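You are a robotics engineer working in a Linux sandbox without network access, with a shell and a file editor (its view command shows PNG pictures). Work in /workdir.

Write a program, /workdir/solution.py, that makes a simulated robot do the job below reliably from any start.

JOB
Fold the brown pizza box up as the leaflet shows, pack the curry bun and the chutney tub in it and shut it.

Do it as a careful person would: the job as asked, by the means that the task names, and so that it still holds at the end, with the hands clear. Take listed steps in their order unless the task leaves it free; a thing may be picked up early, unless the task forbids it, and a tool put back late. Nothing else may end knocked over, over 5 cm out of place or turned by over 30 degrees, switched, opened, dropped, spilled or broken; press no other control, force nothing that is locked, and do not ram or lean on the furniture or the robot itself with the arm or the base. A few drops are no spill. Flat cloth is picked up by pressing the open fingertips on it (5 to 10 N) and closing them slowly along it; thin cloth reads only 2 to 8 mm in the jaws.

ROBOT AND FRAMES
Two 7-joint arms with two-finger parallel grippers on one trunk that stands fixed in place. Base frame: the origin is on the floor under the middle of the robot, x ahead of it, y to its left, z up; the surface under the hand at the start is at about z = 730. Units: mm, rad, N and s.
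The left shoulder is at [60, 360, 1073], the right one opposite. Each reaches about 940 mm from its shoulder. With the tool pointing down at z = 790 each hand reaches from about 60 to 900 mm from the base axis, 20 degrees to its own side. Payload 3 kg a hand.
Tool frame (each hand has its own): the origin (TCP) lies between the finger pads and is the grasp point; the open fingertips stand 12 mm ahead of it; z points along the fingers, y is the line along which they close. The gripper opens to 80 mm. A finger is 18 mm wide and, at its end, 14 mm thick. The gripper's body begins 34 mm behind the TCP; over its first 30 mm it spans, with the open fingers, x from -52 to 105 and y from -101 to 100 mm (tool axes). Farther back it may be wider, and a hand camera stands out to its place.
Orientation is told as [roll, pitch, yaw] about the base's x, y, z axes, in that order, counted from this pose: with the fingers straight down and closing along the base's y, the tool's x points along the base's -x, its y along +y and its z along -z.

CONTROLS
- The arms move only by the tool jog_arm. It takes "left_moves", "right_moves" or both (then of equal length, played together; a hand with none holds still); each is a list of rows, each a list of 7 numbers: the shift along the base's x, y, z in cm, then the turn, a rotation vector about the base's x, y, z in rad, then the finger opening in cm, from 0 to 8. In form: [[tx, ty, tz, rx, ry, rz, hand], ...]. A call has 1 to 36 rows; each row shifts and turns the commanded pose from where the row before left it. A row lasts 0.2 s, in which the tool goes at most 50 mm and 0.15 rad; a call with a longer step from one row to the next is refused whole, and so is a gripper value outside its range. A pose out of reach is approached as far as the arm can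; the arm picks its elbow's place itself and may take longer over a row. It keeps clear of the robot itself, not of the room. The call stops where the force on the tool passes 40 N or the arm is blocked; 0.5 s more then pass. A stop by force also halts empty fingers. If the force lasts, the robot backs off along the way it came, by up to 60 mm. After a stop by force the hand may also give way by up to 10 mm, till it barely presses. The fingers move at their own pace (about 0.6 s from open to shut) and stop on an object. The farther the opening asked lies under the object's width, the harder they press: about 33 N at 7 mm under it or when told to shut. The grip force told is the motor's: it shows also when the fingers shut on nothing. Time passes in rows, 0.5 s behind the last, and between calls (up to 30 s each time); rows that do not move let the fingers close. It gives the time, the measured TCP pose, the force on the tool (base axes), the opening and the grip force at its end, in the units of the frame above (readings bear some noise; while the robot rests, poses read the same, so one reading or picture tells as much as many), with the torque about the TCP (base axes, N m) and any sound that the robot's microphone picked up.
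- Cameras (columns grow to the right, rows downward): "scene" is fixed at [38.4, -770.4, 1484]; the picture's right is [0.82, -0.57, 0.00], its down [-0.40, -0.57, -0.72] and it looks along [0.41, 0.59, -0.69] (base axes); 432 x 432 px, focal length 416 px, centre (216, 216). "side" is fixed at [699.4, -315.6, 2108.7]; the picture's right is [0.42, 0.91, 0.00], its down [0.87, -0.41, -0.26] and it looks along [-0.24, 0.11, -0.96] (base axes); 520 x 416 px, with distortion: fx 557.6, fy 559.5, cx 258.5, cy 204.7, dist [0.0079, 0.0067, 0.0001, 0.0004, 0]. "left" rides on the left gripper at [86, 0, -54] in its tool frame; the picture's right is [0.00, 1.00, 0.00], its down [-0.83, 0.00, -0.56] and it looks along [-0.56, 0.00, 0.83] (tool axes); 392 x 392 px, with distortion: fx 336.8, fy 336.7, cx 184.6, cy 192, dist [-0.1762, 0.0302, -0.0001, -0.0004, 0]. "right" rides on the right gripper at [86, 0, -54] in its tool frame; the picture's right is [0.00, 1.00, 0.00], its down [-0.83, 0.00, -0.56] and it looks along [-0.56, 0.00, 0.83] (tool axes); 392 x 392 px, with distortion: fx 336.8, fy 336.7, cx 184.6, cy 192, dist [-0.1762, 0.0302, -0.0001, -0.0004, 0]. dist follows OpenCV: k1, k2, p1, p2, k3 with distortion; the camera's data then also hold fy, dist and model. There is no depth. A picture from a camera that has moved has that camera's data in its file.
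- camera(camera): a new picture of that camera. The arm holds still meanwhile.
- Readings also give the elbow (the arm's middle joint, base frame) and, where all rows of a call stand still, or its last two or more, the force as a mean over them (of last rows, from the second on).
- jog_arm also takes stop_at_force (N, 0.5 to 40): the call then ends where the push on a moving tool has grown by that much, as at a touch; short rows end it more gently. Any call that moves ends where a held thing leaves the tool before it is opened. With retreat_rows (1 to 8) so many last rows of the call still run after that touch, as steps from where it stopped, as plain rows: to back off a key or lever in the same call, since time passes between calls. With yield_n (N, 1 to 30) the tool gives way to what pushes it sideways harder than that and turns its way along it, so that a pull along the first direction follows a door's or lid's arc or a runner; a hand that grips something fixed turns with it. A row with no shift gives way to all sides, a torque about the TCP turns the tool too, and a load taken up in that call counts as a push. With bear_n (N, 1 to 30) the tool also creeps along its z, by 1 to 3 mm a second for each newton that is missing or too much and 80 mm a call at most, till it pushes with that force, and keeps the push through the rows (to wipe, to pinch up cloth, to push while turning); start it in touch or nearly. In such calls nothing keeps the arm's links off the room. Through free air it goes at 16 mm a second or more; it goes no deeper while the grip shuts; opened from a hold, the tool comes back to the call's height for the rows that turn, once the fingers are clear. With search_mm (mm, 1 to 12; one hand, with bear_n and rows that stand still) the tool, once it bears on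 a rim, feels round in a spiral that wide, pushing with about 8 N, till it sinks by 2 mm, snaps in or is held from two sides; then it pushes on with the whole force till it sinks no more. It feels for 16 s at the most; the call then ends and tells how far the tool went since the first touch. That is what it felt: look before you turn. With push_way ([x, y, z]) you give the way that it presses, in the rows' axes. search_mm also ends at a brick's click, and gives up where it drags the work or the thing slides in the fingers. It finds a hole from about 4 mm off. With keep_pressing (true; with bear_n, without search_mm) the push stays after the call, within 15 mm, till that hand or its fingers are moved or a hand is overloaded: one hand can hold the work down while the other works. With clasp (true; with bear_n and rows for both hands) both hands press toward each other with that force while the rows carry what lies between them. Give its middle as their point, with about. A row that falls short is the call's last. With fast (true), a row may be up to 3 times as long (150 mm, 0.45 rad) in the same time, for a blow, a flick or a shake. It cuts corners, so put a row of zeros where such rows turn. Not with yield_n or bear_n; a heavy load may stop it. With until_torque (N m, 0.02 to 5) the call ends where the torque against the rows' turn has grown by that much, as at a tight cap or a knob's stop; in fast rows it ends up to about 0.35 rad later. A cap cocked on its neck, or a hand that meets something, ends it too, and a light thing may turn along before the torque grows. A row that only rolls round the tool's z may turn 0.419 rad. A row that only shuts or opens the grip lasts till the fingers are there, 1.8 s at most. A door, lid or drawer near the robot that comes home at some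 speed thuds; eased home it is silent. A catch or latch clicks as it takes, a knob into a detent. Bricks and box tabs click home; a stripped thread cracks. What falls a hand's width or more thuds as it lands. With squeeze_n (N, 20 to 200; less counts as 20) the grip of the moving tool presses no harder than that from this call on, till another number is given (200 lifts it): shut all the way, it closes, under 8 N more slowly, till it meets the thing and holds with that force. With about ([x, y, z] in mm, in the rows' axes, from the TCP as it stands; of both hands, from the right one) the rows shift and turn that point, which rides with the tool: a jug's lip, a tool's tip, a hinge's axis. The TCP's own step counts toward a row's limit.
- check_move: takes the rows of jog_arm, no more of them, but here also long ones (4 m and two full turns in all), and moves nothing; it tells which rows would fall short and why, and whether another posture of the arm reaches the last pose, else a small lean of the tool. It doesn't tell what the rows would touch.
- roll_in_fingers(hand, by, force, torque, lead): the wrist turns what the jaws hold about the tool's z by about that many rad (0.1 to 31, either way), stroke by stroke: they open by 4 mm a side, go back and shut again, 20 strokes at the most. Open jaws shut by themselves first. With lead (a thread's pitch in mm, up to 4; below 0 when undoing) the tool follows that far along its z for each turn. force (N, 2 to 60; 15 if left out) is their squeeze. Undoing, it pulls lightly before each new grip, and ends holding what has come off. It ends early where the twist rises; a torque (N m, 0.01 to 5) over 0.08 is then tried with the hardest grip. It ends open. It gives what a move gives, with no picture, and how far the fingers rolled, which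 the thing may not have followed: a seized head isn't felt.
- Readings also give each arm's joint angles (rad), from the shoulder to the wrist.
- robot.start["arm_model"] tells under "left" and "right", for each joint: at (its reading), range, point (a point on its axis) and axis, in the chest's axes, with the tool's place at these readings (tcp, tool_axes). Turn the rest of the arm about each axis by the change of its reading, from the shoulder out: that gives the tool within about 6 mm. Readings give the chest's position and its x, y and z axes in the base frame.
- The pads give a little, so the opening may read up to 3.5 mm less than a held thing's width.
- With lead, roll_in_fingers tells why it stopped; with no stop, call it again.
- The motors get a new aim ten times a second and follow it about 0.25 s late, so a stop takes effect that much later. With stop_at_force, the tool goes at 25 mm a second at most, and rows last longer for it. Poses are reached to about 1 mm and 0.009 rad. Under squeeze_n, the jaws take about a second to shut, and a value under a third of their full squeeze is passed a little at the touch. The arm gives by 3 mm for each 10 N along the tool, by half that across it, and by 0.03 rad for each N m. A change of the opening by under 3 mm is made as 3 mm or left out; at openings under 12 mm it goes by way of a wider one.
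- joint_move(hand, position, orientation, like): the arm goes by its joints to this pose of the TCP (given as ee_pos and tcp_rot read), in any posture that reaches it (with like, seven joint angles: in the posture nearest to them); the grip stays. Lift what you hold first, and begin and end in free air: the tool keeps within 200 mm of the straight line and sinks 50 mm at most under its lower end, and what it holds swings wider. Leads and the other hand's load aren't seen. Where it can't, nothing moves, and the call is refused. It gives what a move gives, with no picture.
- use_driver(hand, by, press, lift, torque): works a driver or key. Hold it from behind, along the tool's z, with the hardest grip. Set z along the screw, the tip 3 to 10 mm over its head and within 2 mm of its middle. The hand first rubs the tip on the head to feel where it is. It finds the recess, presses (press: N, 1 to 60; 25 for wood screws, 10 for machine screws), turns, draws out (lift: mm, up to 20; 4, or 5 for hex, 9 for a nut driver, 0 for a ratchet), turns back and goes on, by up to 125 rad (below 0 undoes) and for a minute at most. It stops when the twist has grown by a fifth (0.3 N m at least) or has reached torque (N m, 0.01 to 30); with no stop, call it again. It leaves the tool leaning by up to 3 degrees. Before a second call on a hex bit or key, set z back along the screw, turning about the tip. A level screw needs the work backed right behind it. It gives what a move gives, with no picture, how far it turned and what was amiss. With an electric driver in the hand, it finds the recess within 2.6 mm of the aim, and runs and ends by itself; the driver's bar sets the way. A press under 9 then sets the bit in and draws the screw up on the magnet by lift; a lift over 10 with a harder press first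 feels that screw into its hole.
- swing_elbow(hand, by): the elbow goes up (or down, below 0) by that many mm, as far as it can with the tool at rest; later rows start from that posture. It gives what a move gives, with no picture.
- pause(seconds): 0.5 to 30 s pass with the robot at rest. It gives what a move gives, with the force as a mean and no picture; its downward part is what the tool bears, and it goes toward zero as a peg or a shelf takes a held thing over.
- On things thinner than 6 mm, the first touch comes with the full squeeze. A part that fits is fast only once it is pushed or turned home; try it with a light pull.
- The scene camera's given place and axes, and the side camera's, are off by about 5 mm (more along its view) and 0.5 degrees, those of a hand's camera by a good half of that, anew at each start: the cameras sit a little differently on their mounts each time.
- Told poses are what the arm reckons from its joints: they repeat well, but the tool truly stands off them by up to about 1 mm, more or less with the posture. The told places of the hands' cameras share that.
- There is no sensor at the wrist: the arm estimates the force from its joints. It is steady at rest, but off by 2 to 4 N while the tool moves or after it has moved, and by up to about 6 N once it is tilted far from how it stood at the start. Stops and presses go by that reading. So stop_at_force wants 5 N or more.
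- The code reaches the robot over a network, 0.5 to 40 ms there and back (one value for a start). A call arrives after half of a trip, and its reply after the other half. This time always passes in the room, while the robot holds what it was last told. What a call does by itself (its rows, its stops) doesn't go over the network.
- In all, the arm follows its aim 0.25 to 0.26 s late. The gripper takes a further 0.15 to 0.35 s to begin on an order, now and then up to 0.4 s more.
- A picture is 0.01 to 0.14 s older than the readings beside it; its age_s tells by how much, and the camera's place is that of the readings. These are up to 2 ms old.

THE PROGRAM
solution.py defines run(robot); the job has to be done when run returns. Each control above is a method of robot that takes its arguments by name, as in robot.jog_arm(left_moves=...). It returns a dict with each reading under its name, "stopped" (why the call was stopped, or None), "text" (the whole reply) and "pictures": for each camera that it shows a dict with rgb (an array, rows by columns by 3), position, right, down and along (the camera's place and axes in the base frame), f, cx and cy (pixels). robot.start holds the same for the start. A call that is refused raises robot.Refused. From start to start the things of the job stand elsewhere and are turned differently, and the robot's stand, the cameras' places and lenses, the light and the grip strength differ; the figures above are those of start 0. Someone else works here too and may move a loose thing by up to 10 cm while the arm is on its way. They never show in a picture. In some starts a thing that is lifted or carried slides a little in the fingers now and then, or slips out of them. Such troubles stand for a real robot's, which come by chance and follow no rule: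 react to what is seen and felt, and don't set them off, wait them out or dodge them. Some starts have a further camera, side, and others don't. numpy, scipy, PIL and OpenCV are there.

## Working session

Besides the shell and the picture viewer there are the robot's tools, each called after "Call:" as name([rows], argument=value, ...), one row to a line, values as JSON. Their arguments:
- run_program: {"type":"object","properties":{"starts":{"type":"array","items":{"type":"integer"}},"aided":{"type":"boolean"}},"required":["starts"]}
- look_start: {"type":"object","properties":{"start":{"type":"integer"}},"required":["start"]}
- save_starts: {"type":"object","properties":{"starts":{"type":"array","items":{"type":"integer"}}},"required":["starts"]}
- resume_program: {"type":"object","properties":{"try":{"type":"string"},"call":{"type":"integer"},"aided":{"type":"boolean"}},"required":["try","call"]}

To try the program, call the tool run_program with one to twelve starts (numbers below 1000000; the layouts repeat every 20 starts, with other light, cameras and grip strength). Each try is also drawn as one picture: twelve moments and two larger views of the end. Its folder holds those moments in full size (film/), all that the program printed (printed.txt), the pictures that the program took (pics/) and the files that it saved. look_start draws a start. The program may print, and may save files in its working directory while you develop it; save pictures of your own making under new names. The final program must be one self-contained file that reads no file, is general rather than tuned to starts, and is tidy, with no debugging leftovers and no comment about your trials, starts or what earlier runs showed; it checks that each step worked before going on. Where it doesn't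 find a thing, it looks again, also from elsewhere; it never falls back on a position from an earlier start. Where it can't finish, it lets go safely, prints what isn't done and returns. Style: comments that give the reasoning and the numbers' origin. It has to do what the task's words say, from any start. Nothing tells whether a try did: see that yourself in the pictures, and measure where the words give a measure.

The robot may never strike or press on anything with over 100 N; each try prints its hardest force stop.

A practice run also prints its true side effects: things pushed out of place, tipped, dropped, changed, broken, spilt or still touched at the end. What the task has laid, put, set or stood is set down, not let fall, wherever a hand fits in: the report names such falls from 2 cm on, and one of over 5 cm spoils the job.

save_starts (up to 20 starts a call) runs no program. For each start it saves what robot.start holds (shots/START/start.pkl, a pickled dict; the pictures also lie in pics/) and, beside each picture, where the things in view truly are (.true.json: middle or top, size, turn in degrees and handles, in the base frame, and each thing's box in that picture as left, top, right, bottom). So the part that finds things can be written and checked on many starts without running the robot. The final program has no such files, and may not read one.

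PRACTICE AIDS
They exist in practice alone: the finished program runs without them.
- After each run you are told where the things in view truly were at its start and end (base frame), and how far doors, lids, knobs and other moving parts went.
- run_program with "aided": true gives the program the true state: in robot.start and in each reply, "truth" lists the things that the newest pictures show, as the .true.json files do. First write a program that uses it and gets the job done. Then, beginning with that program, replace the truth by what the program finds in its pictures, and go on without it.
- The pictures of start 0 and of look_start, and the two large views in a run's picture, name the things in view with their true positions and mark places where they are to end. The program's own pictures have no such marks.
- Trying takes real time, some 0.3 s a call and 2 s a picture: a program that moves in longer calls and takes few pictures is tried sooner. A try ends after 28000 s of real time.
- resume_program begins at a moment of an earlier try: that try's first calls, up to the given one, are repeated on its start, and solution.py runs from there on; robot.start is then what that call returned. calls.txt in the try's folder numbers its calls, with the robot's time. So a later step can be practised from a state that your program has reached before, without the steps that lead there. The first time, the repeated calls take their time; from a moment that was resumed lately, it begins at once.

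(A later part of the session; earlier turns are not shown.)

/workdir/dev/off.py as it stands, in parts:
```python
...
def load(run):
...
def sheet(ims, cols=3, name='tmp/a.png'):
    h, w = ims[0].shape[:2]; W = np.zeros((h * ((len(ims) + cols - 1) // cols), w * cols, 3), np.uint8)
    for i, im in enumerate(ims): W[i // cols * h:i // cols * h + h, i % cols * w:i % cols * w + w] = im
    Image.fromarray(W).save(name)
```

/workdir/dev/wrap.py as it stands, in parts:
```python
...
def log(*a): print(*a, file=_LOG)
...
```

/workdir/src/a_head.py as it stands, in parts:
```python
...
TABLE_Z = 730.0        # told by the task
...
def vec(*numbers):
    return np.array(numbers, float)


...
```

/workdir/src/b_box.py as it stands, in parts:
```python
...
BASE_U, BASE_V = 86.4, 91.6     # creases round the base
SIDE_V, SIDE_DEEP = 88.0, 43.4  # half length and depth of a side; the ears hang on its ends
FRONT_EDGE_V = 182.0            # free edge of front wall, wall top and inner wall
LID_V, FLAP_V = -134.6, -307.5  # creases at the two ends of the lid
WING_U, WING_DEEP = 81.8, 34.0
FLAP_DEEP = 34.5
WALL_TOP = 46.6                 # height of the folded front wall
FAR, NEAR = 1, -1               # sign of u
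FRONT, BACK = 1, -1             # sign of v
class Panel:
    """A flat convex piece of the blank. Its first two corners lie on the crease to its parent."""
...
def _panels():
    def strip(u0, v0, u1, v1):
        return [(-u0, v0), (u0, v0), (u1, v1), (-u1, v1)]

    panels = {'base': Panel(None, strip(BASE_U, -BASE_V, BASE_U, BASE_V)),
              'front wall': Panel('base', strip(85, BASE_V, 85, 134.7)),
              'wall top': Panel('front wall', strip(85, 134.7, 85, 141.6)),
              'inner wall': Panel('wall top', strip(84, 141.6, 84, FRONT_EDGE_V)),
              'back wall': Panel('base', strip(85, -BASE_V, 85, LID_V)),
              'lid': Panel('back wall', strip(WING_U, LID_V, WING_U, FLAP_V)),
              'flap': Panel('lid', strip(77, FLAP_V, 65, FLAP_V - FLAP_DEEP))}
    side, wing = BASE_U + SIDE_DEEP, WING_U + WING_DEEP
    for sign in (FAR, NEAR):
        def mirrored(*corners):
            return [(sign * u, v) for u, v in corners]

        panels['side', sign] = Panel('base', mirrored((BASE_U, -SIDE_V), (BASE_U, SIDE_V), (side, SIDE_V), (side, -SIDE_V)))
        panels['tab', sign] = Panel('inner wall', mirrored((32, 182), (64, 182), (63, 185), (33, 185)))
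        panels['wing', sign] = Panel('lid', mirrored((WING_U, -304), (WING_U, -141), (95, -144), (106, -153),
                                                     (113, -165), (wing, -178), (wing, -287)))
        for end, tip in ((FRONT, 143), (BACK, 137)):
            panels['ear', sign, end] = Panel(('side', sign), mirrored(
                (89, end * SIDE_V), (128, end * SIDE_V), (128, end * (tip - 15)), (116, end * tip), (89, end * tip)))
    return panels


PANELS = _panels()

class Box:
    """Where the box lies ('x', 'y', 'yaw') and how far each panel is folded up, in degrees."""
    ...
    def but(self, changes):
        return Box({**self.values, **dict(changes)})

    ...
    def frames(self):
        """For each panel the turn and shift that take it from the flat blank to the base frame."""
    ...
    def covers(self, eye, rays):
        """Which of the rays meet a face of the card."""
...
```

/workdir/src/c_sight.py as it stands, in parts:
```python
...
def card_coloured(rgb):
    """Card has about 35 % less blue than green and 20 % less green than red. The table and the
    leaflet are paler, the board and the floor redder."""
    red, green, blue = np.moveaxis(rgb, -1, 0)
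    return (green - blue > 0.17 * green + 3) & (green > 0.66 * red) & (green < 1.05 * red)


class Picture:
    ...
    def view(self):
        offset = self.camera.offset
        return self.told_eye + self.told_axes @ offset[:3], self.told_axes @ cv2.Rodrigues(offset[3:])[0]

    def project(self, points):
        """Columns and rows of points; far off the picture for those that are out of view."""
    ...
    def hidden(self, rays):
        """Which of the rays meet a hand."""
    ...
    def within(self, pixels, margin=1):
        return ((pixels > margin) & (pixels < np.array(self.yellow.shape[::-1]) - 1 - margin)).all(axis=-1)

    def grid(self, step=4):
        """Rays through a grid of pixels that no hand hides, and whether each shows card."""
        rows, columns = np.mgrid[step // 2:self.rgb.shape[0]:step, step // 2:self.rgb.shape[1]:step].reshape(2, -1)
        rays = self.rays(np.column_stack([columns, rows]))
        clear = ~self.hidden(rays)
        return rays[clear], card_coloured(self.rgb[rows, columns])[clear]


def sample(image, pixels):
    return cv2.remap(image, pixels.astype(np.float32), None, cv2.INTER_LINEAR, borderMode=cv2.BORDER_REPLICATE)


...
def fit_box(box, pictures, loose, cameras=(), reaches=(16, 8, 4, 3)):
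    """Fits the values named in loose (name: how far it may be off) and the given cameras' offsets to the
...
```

```bash
cd /workdir
python3 - <<'E'
s=open('src/b_box.py').read()
s=s.replace("FRONT_EDGE_V = 182.0 ","FRONT_EDGE_V = 183.0 ").replace("81.8, 34.0","81.8, 35.2").replace("FLAP_DEEP = 34.5","FLAP_DEEP = 34.7")
a=s.index("    panels = {'base'"); b=s.index("    return panels")
s=s[:a]+'''    panels = {'base': Panel(None, strip(BASE_U, -BASE_V, BASE_U, BASE_V)),
              'front wall': Panel('base', strip(87.8, BASE_V, 87.8, 134.7)),
              'wall top': Panel('front wall', strip(85.5, 134.7, 85.5, 141.6)),
              'inner wall': Panel('wall top', strip(84.3, 141.6, 81.4, FRONT_EDGE_V)),
              'back wall': Panel('base', strip(87.8, -BASE_V, 87.8, LID_V)),
              'lid': Panel('back wall', strip(82.4, LID_V, 82.4, FLAP_V)),
              'flap': Panel('lid', strip(77.2, FLAP_V, 65.2, FLAP_V - FLAP_DEEP))}
    side, wing = BASE_U + SIDE_DEEP, WING_U + WING_DEEP
    for sign in (FAR, NEAR):
        def mirrored(*corners):
            return [(sign * u, v) for u, v in corners]

        panels['side', sign] = Panel('base', mirrored(
            (BASE_U, -SIDE_V), (BASE_U, SIDE_V), (side, SIDE_V), (side, -SIDE_V)))
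        panels['tab', sign] = Panel('inner wall', mirrored(
            (32, FRONT_EDGE_V), (64, FRONT_EDGE_V), (63, 185.9), (33, 185.9)))
        panels['wing', sign] = Panel('lid', mirrored(
            (WING_U, -301.6), (WING_U, -139.8), (94.5, -144.9), (105, -156), (wing, -178), (wing, -287.2)))
        for end, tip in ((FRONT, 144.7), (BACK, 138.6)):
            panels['ear', sign, end] = Panel(('side', sign), mirrored(
                (89.3, end * SIDE_V), (127.8, end * SIDE_V), (127.8, end * (tip - 20)), (117.8, end * tip),
                (89.3, end * tip)))
'''+s[b:]
open('src/b_box.py','w').write(s)
E
cat >> src/c_sight.py <<'E'


def agreement(box, grids):
    """Pixels of card that this box would cover, less those of background that it would."""
    return sum((2 * card[box.covers(eye, rays)] - 1).sum() for eye, rays, card in grids)


def sweep(box, pictures, choices):
    """Sets each value (name: what to try) in turn to what agrees best with the pictures; of equally
    good ones, to that nearest to its present value."""
    grids = [(picture.view()[0], *picture.grid()) for picture in pictures]
    for name, values in choices:
        box = max((box.but({name: value}) for value in values),
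                  key=lambda trial: agreement(trial, grids) - 0.1 * abs(trial[name] - box[name]))
    return box


class TopView:
    """Several pictures laid out on the table's plane: rows run along x, columns along y."""

    CELL = 2.0
    CORNER = vec(100, -800)
    SHAPE = (400, 700)

    def __init__(self, pictures, height=0.0):
        self.places = self.CORNER + self.CELL * np.moveaxis(np.indices(self.SHAPE), 0, -1)
        points = np.dstack([self.places, np.full(self.SHAPE, TABLE_Z + height)])
        self.rgb, self.contrast = np.zeros((*self.SHAPE, 3), np.float32), np.zeros(self.SHAPE, np.float32)
        nearest = np.full(self.SHAPE, np.inf)
        for picture in pictures:
            rays, pixels = points - picture.view()[0], picture.project(points)
            distance = np.linalg.norm(rays, axis=-1)
            better = picture.within(pixels, 3) & (distance < nearest)
            better[better] = ~picture.hidden(rays[better])
            nearest[better] = distance[better]
            self.rgb[better] = sample(picture.rgb, pixels)[better]
            # Change of brightness across 3 pixels, as a share of it: the same in light and shade.
            grey = np.log(cv2.GaussianBlur(picture.rgb[..., 1], (0, 0), 1.0) + 25)
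            self.contrast[better] = sample(cv2.morphologyEx(grey, cv2.MORPH_GRADIENT, np.ones((3, 3))), pixels)[better]
        self.seen = np.isfinite(nearest)

    def footprint(self, box):
        """Cells under the box."""
        mask = np.zeros(self.SHAPE, np.uint8)
        for name, (turn, shift) in box.frames().items():
            corners = PANELS[name].corners @ turn[:2, :2].T + shift[:2]
            cv2.fillConvexPoly(mask, np.rint((corners - self.CORNER) / self.CELL).astype(np.int32)[:, ::-1], 1)
        return mask

    def find_box(self, box):
        """The place where the box, folded as given, covers most card and has least round it."""
        card = np.where(card_coloured(self.rgb), 1, -1).astype(np.float32) * self.seen
        half = 190      # cells: the blank reaches 350 mm from the middle of its base
        card = cv2.copyMakeBorder(card, half, half, half, half, cv2.BORDER_CONSTANT, value=0)
        x, y = self.CORNER + self.CELL * half

        def best_at(yaw):
            inner = self.footprint(box.but({'x': x, 'y': y, 'yaw': yaw}))[:2 * half + 1, :2 * half + 1]
            pattern = 2.0 * inner - cv2.dilate(inner, np.ones((21, 21)))
            _, score, _, (column, row) = cv2.minMaxLoc(cv2.matchTemplate(card, pattern.astype(np.float32), cv2.TM_CCORR))
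            return score, *self.places[row, column], yaw

        rough = max(map(best_at, range(-180, 180, 6)))[3]
        return box.but(zip(Box.PLACE, max(map(best_at, range(rough - 4, rough + 5)))[1:]))

    def table_edge(self):
        """The x at which the grey table begins."""
        grey = self.seen & (self.rgb.min(axis=2) > 0.75 * self.rgb.max(axis=2)) & (self.rgb[..., 1] > 60)
        table = (grey | card_coloured(self.rgb)).sum(axis=1) > 0.6 * self.seen.sum(axis=1)
        deep = np.convolve(table, np.ones(30), 'valid') == 30
        return self.places[np.argmax(deep), 0, 0]

    def clutter(self, box):
        """Places of the sharp edges on the table that are not the box's own; shadows are softer."""
        sharp = (self.contrast > 0.16) & ~cv2.dilate(self.footprint(box), np.ones((9, 9))).astype(bool)
        sharp &= self.places[..., 0] > self.table_edge() + 12
        _, labels, stats, _ = cv2.connectedComponentsWithStats(sharp.astype(np.uint8))
        return self.places[sharp & (stats[labels, cv2.CC_STAT_AREA] > 15)]
E
cat > tmp/t3.py <<'E'
exec(open('/workdir/dev/off.py').read())
import time
ims=[]
for run in sys.argv[1:]:
    S, cams = load(run); t=time.time()
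    pics=[d['P'] for d in S[:4]]
    top=TopView(pics); b=top.find_box(Box()); t1=time.time()-t
    b2,q=fit_box(b,pics,dict(x=20,y=20,yaw=5)); e=top.table_edge(); C=top.clutter(b2)
    print(run,S[0]['box'].place,b.place,b2.place,round(q,2),e,round(t1,1),round(time.time()-t,1))
    im=np.clip(top.rgb,0,255).astype(np.uint8); ij=((C-top.CORNER)/2).astype(int); im[ij[:,0],ij[:,1]]=(255,0,255); im[int((e-100)/2),::3]=(0,255,255)
    cv2.drawContours(im,cv2.findContours(top.footprint(b2),0,1)[0],-1,(0,0,255),1)
    ims.append(im[::-1,::-1]); 
    if len(sys.argv)<5: ims.append((np.stack([np.clip(top.contrast*1000,0,255)]*3,-1)).astype(np.uint8)[::-1,::-1])
sheet(ims,2)
E
python3 tmp/t3.py 053_start13 054_start6 054_start10
```

```text
053_start13 [510. -41. -37.] [508. -38. -37.] [506.9  -37.49 -37.46] 0.54 326.0 1.4 1.9
054_start6 [ 565. -227.  -39.] [ 566. -230.  -39.] [ 566.19 -228.05  -38.67] 0.92 382.0 1.6 1.9
054_start10 [ 353. -227.    3.] [ 350. -234.    4.] [ 352.12 -232.84    3.18] 0.75 226.0 1.5 1.8
```

View /workdir/tmp/a.png

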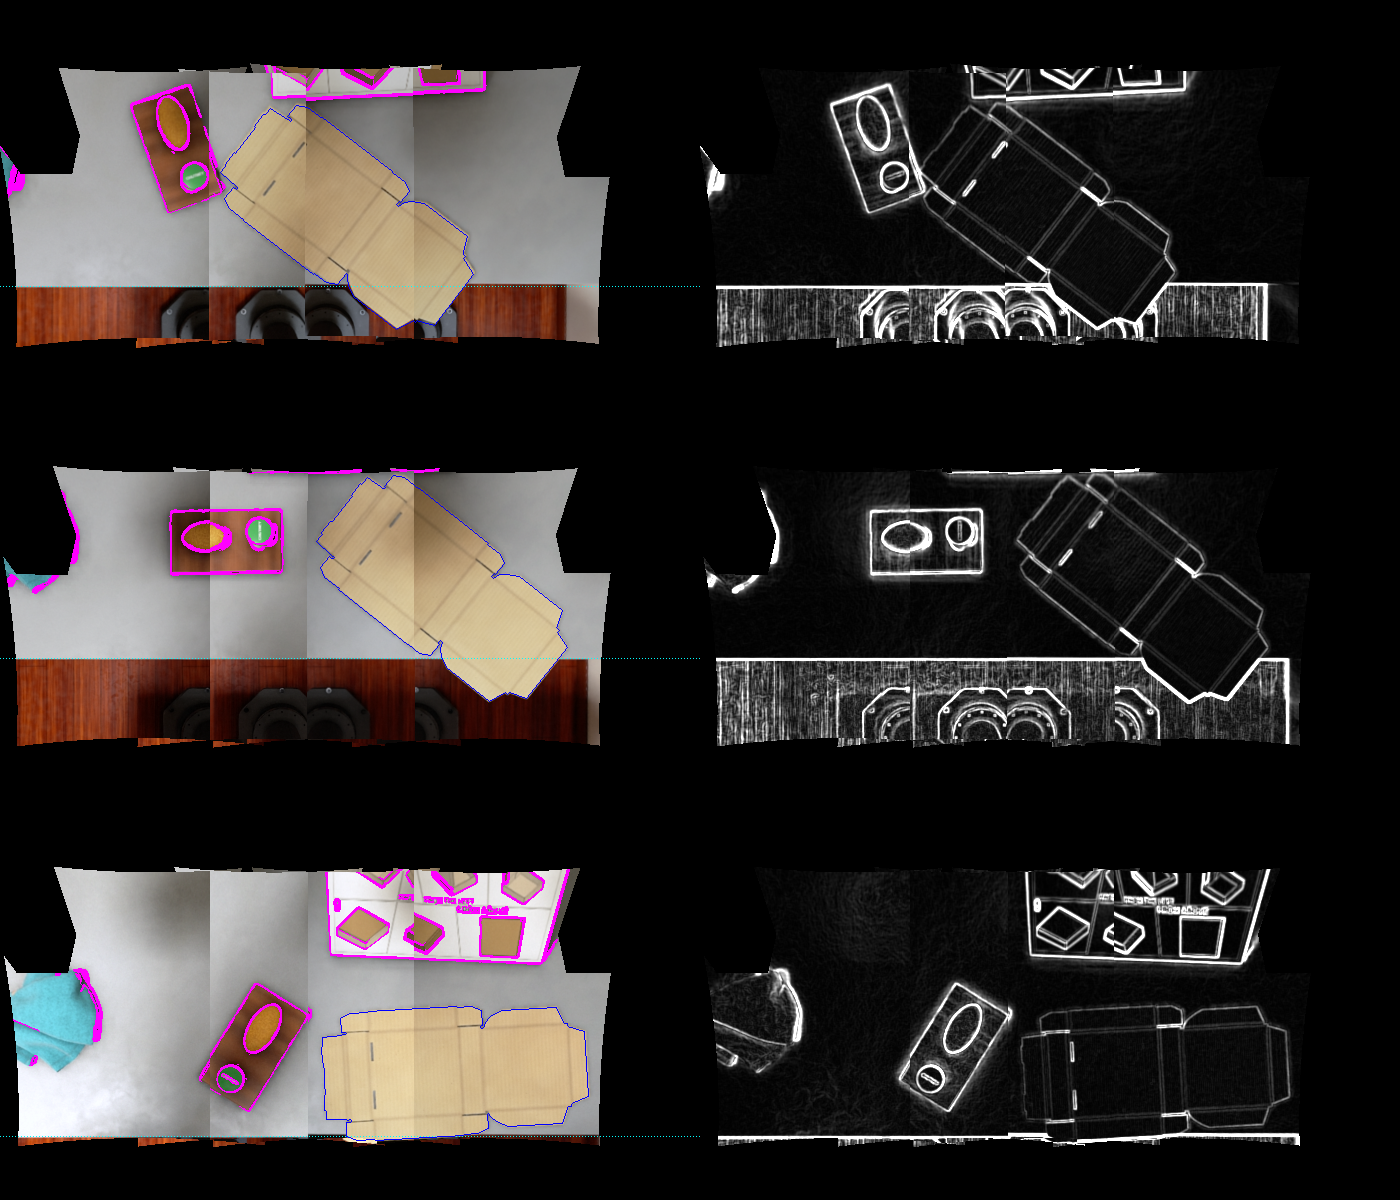

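```bash
cd /workdir; ls -la . src dev tmp | head -120; cat src/a_head.py src/b_box.py
```

```text
.:
total 60
drwxr-xr-x  9 agent agent  4096 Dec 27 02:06 .
drwxr-xr-x 22 root  root   4096 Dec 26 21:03 ..
drwxr-xr-x  2 agent agent  4096 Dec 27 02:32 dev
-rwxr-xr-x  1 agent agent   189 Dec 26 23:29 lg
drwxr-xr-x  2 agent agent  4096 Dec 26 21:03 pics
-rwxr-xr-x  1 agent agent   648 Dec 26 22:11 pv
drwxr-xr-x 62 agent agent  4096 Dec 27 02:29 runs
drwxr-xr-x 22 agent agent  4096 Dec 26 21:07 shots
-rw-r--r--  1 agent agent 12356 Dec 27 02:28 solution.py
drwxr-xr-x  2 agent agent  4096 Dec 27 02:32 src
drwxr-xr-x  3 agent agent  4096 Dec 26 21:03 start0
drwxr-xr-x  2 agent agent  4096 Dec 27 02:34 tmp

dev:
total 104
drwxr-xr-x 2 agent agent  4096 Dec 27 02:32 .
drwxr-xr-x 9 agent agent  4096 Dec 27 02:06 ..
-rw-r--r-- 1 agent agent  1056 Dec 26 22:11 b0.py
-rw-r--r-- 1 agent agent  5485 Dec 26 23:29 b1.py
-rw-r--r-- 1 agent agent 19982 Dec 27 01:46 b2.py
-rw-r--r-- 1 agent agent  1167 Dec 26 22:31 e1.py
-rw-r--r-- 1 agent agent  1419 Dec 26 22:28 e2.py
-rw-r--r-- 1 agent agent   275 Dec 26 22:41 e3.py
-rw-r--r-- 1 agent agent  1179 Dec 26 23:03 e4.py
-rw-r--r-- 1 agent agent  1237 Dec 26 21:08 lib0.py
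-rw-r--r-- 1 agent agent  5206 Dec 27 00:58 lib1.py
-rw-r--r-- 1 agent agent  3194 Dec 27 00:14 lib2.py
-rw-r--r-- 1 agent agent   573 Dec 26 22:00 mk.py
-rw-r--r-- 1 agent agent  2280 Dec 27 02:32 off.py
-rw-r--r-- 1 agent agent  1035 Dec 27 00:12 p1.py
-rw-r--r-- 1 agent agent  1001 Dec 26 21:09 vis.py
-rw-r--r-- 1 agent agent  3656 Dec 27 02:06 wrap.py
-rw-r--r-- 1 agent agent  2609 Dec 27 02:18 x1.py
-rw-r--r-- 1 agent agent  2918 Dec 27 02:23 x2.py
-rw-r--r-- 1 agent agent  2145 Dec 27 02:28 x3.py

src:
total 44
drwxr-xr-x 2 agent agent  4096 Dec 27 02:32 .
drwxr-xr-x 9 agent agent  4096 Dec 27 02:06 ..
-rw-r--r-- 1 agent agent  1334 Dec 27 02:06 a_head.py
-rw-r--r-- 1 agent agent  5217 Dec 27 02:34 b_box.py
-rw-r--r-- 1 agent agent 13486 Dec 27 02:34 c_sight.py
-rw-r--r-- 1 agent agent  5221 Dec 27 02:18 d_hands.py

tmp:
total 10740
drwxr-xr-x 2 agent agent    4096 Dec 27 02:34 .
drwxr-xr-x 9 agent agent    4096 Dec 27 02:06 ..
-rw-r--r-- 1 agent agent 1109323 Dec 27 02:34 a.png
-rw-r--r-- 1 agent agent  853661 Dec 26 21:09 b.png
-rw-r--r-- 1 agent agent       0 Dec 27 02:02 log.txt
-rw-r--r-- 1 agent agent    1007 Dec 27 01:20 mos.py
-rw-r--r-- 1 agent agent     640 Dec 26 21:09 r.py
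-rw-r--r-- 1 agent agent  815251 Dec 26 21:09 r020.png
-rw-r--r-- 1 agent agent  858205 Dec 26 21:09 r022.png
-rw-r--r-- 1 agent agent    1169 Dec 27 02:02 reach.py
-rw-r--r-- 1 agent agent 1528770 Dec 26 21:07 s0.png
-rw-r--r-- 1 agent agent 2990732 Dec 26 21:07 scenes0.png
-rw-r--r-- 1 agent agent 2783354 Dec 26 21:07 scenes1.png
-rw-r--r-- 1 agent agent    1224 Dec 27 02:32 t1.py
-rw-r--r-- 1 agent agent    3128 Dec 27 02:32 t2.py
-rw-r--r-- 1 agent agent     799 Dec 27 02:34 t3.py
-rw-r--r-- 1 agent agent     741 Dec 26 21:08 tab.py
-rw-r--r-- 1 agent agent     870 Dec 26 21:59 top.py
import math

import cv2
import numpy as np
from scipy.optimize import least_squares
from scipy.spatial.transform import Rotation

TABLE_Z = 730.0        # told by the task
TIP_AHEAD = 12.0       # the fingertips stand this far ahead of the TCP
OPEN = 80.0            # widest opening of the jaws
FINGER_THICK = 14.0    # along the closing line
FINGER_WIDE = 18.0     # across it
LEFT, RIGHT = 'left', 'right'


class Failed(Exception):
    """A step did not come off."""


def cos_sin(degrees):
    return math.cos(math.radians(degrees)), math.sin(math.radians(degrees))


def turn_x(degrees):
    c, s = cos_sin(degrees)
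    return np.array([[1, 0, 0], [0, c, -s], [0, s, c]])


def turn_y(degrees):
    c, s = cos_sin(degrees)
    return np.array([[c, 0, s], [0, 1, 0], [-s, 0, c]])


def turn_z(degrees):
    c, s = cos_sin(degrees)
    return np.array([[c, -s, 0], [s, c, 0], [0, 0, 1]])


def vec(*numbers):
    return np.array(numbers, float)


def unit(vectors):
    return vectors / np.linalg.norm(vectors, axis=-1, keepdims=True)


# Tool axes with the fingers straight down. Turned by a quarter, with its camera toward its own
# shoulder's side, a hand takes only 52 mm of room toward the other one, and its jaws close along u.
DOWN = np.diag([-1.0, 1.0, -1.0])
ACROSS = {LEFT: turn_z(-90) @ DOWN, RIGHT: turn_z(90) @ DOWN}


# --------------------------------------------------------------------------------------- the box
# Box frame: the origin is on the table under the middle of the base, v points to the front wall,
# u to the side that is farther from the robot, w up. Sizes are measured on the flat blank.

CARD = 3.0                      # thickness; the creases turn about the middle of it
BASE_U, BASE_V = 86.4, 91.6     # creases round the base
SIDE_V, SIDE_DEEP = 88.0, 43.4  # half length and depth of a side; the ears hang on its ends
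FRONT_EDGE_V = 183.0            # free edge of front wall, wall top and inner wall
LID_V, FLAP_V = -134.6, -307.5  # creases at the two ends of the lid
WING_U, WING_DEEP = 81.8, 35.2
FLAP_DEEP = 34.7
WALL_TOP = 46.6                 # height of the folded front wall
FAR, NEAR = 1, -1               # sign of u
FRONT, BACK = 1, -1             # sign of v


class Panel:
    """A flat convex piece of the blank. Its first two corners lie on the crease to its parent."""

    def __init__(self, parent, corners):
        self.parent = parent
        corners = np.array(corners, float)
        edges = np.roll(corners, -1, axis=0) - corners
        normals = unit(edges) @ [[0, -1], [1, 0]]
        normals *= np.sign((corners[0] - corners.mean(axis=0)) @ normals[0])
        self.corners, self.normals, self.limits = corners, normals, (corners * normals).sum(axis=1)
        self.pivot = vec(*corners[0], CARD / 2)
        self.axis = np.cross([*-normals[0], 0], [0, 0, 1])
        spots = [(corner + edge * part, normal)
                 for corner, edge, normal, length in zip(corners, edges, normals, np.linalg.norm(edges, axis=1))
                 for part in np.arange(2.5, length - 2, 3) / length]
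        self.rim, self.outward = (np.array(column) for column in zip(*spots))


def _panels():
    def strip(u0, v0, u1, v1):
        return [(-u0, v0), (u0, v0), (u1, v1), (-u1, v1)]

    panels = {'base': Panel(None, strip(BASE_U, -BASE_V, BASE_U, BASE_V)),
              'front wall': Panel('base', strip(87.8, BASE_V, 87.8, 134.7)),
              'wall top': Panel('front wall', strip(85.5, 134.7, 85.5, 141.6)),
              'inner wall': Panel('wall top', strip(84.3, 141.6, 81.4, FRONT_EDGE_V)),
              'back wall': Panel('base', strip(87.8, -BASE_V, 87.8, LID_V)),
              'lid': Panel('back wall', strip(82.4, LID_V, 82.4, FLAP_V)),
              'flap': Panel('lid', strip(77.2, FLAP_V, 65.2, FLAP_V - FLAP_DEEP))}
    side, wing = BASE_U + SIDE_DEEP, WING_U + WING_DEEP
    for sign in (FAR, NEAR):
        def mirrored(*corners):
            return [(sign * u, v) for u, v in corners]

        panels['side', sign] = Panel('base', mirrored(
            (BASE_U, -SIDE_V), (BASE_U, SIDE_V), (side, SIDE_V), (side, -SIDE_V)))
        panels['tab', sign] = Panel('inner wall', mirrored(
            (32, FRONT_EDGE_V), (64, FRONT_EDGE_V), (63, 185.9), (33, 185.9)))
        panels['wing', sign] = Panel('lid', mirrored(
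            (WING_U, -301.6), (WING_U, -139.8), (94.5, -144.9), (105, -156), (wing, -178), (wing, -287.2)))
        for end, tip in ((FRONT, 144.7), (BACK, 138.6)):
            panels['ear', sign, end] = Panel(('side', sign), mirrored(
                (89.3, end * SIDE_V), (127.8, end * SIDE_V), (127.8, end * (tip - 20)), (117.8, end * tip),
                (89.3, end * tip)))
    return panels


PANELS = _panels()


class Box:
    """Where the box lies ('x', 'y', 'yaw') and how far each panel is folded up, in degrees."""

    PLACE = ('x', 'y', 'yaw')

    def __init__(self, values=()):
        self.values = {**dict.fromkeys((*self.PLACE, *PANELS), 0.0), **dict(values)}

    def __getitem__(self, name):
        return self.values[name]

    def but(self, changes):
        return Box({**self.values, **dict(changes)})

    @property
    def place(self):
        return vec(*(self[name] for name in self.PLACE))

    def frames(self):
        """For each panel the turn and shift that take it from the flat blank to the base frame."""
        frames = {'base': (turn_z(self['yaw']), vec(self['x'], self['y'], TABLE_Z))}
        for name, panel in PANELS.items():
            if panel.parent:
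                turn, shift = frames[panel.parent]
                fold = cv2.Rodrigues(panel.axis * math.radians(self[name]))[0]
                frames[name] = turn @ fold, shift + turn @ (panel.pivot - fold @ panel.pivot)
        return frames

    def faces(self, eye):
        """For each panel: its frame, the eye in that frame and the height of the face seen from there."""
        for name, (turn, shift) in self.frames().items():
            own_eye = turn.T @ (eye - shift)
            yield name, turn, shift, own_eye, CARD * (own_eye[2] > CARD / 2)

    def covers(self, eye, rays):
        """Which of the rays meet a face of the card."""
        hit = np.zeros(len(rays), bool)
        for name, turn, _, own_eye, height in self.faces(eye):
            own_rays = rays @ turn
            reach = (height - own_eye[2]) / (own_rays[:, 2] + 1e-12)
            spots = own_eye[:2] + reach[:, None] * own_rays[:, :2]
            hit |= (reach > 0) & (spots @ PANELS[name].normals.T <= PANELS[name].limits).all(axis=1)
        return hit
```

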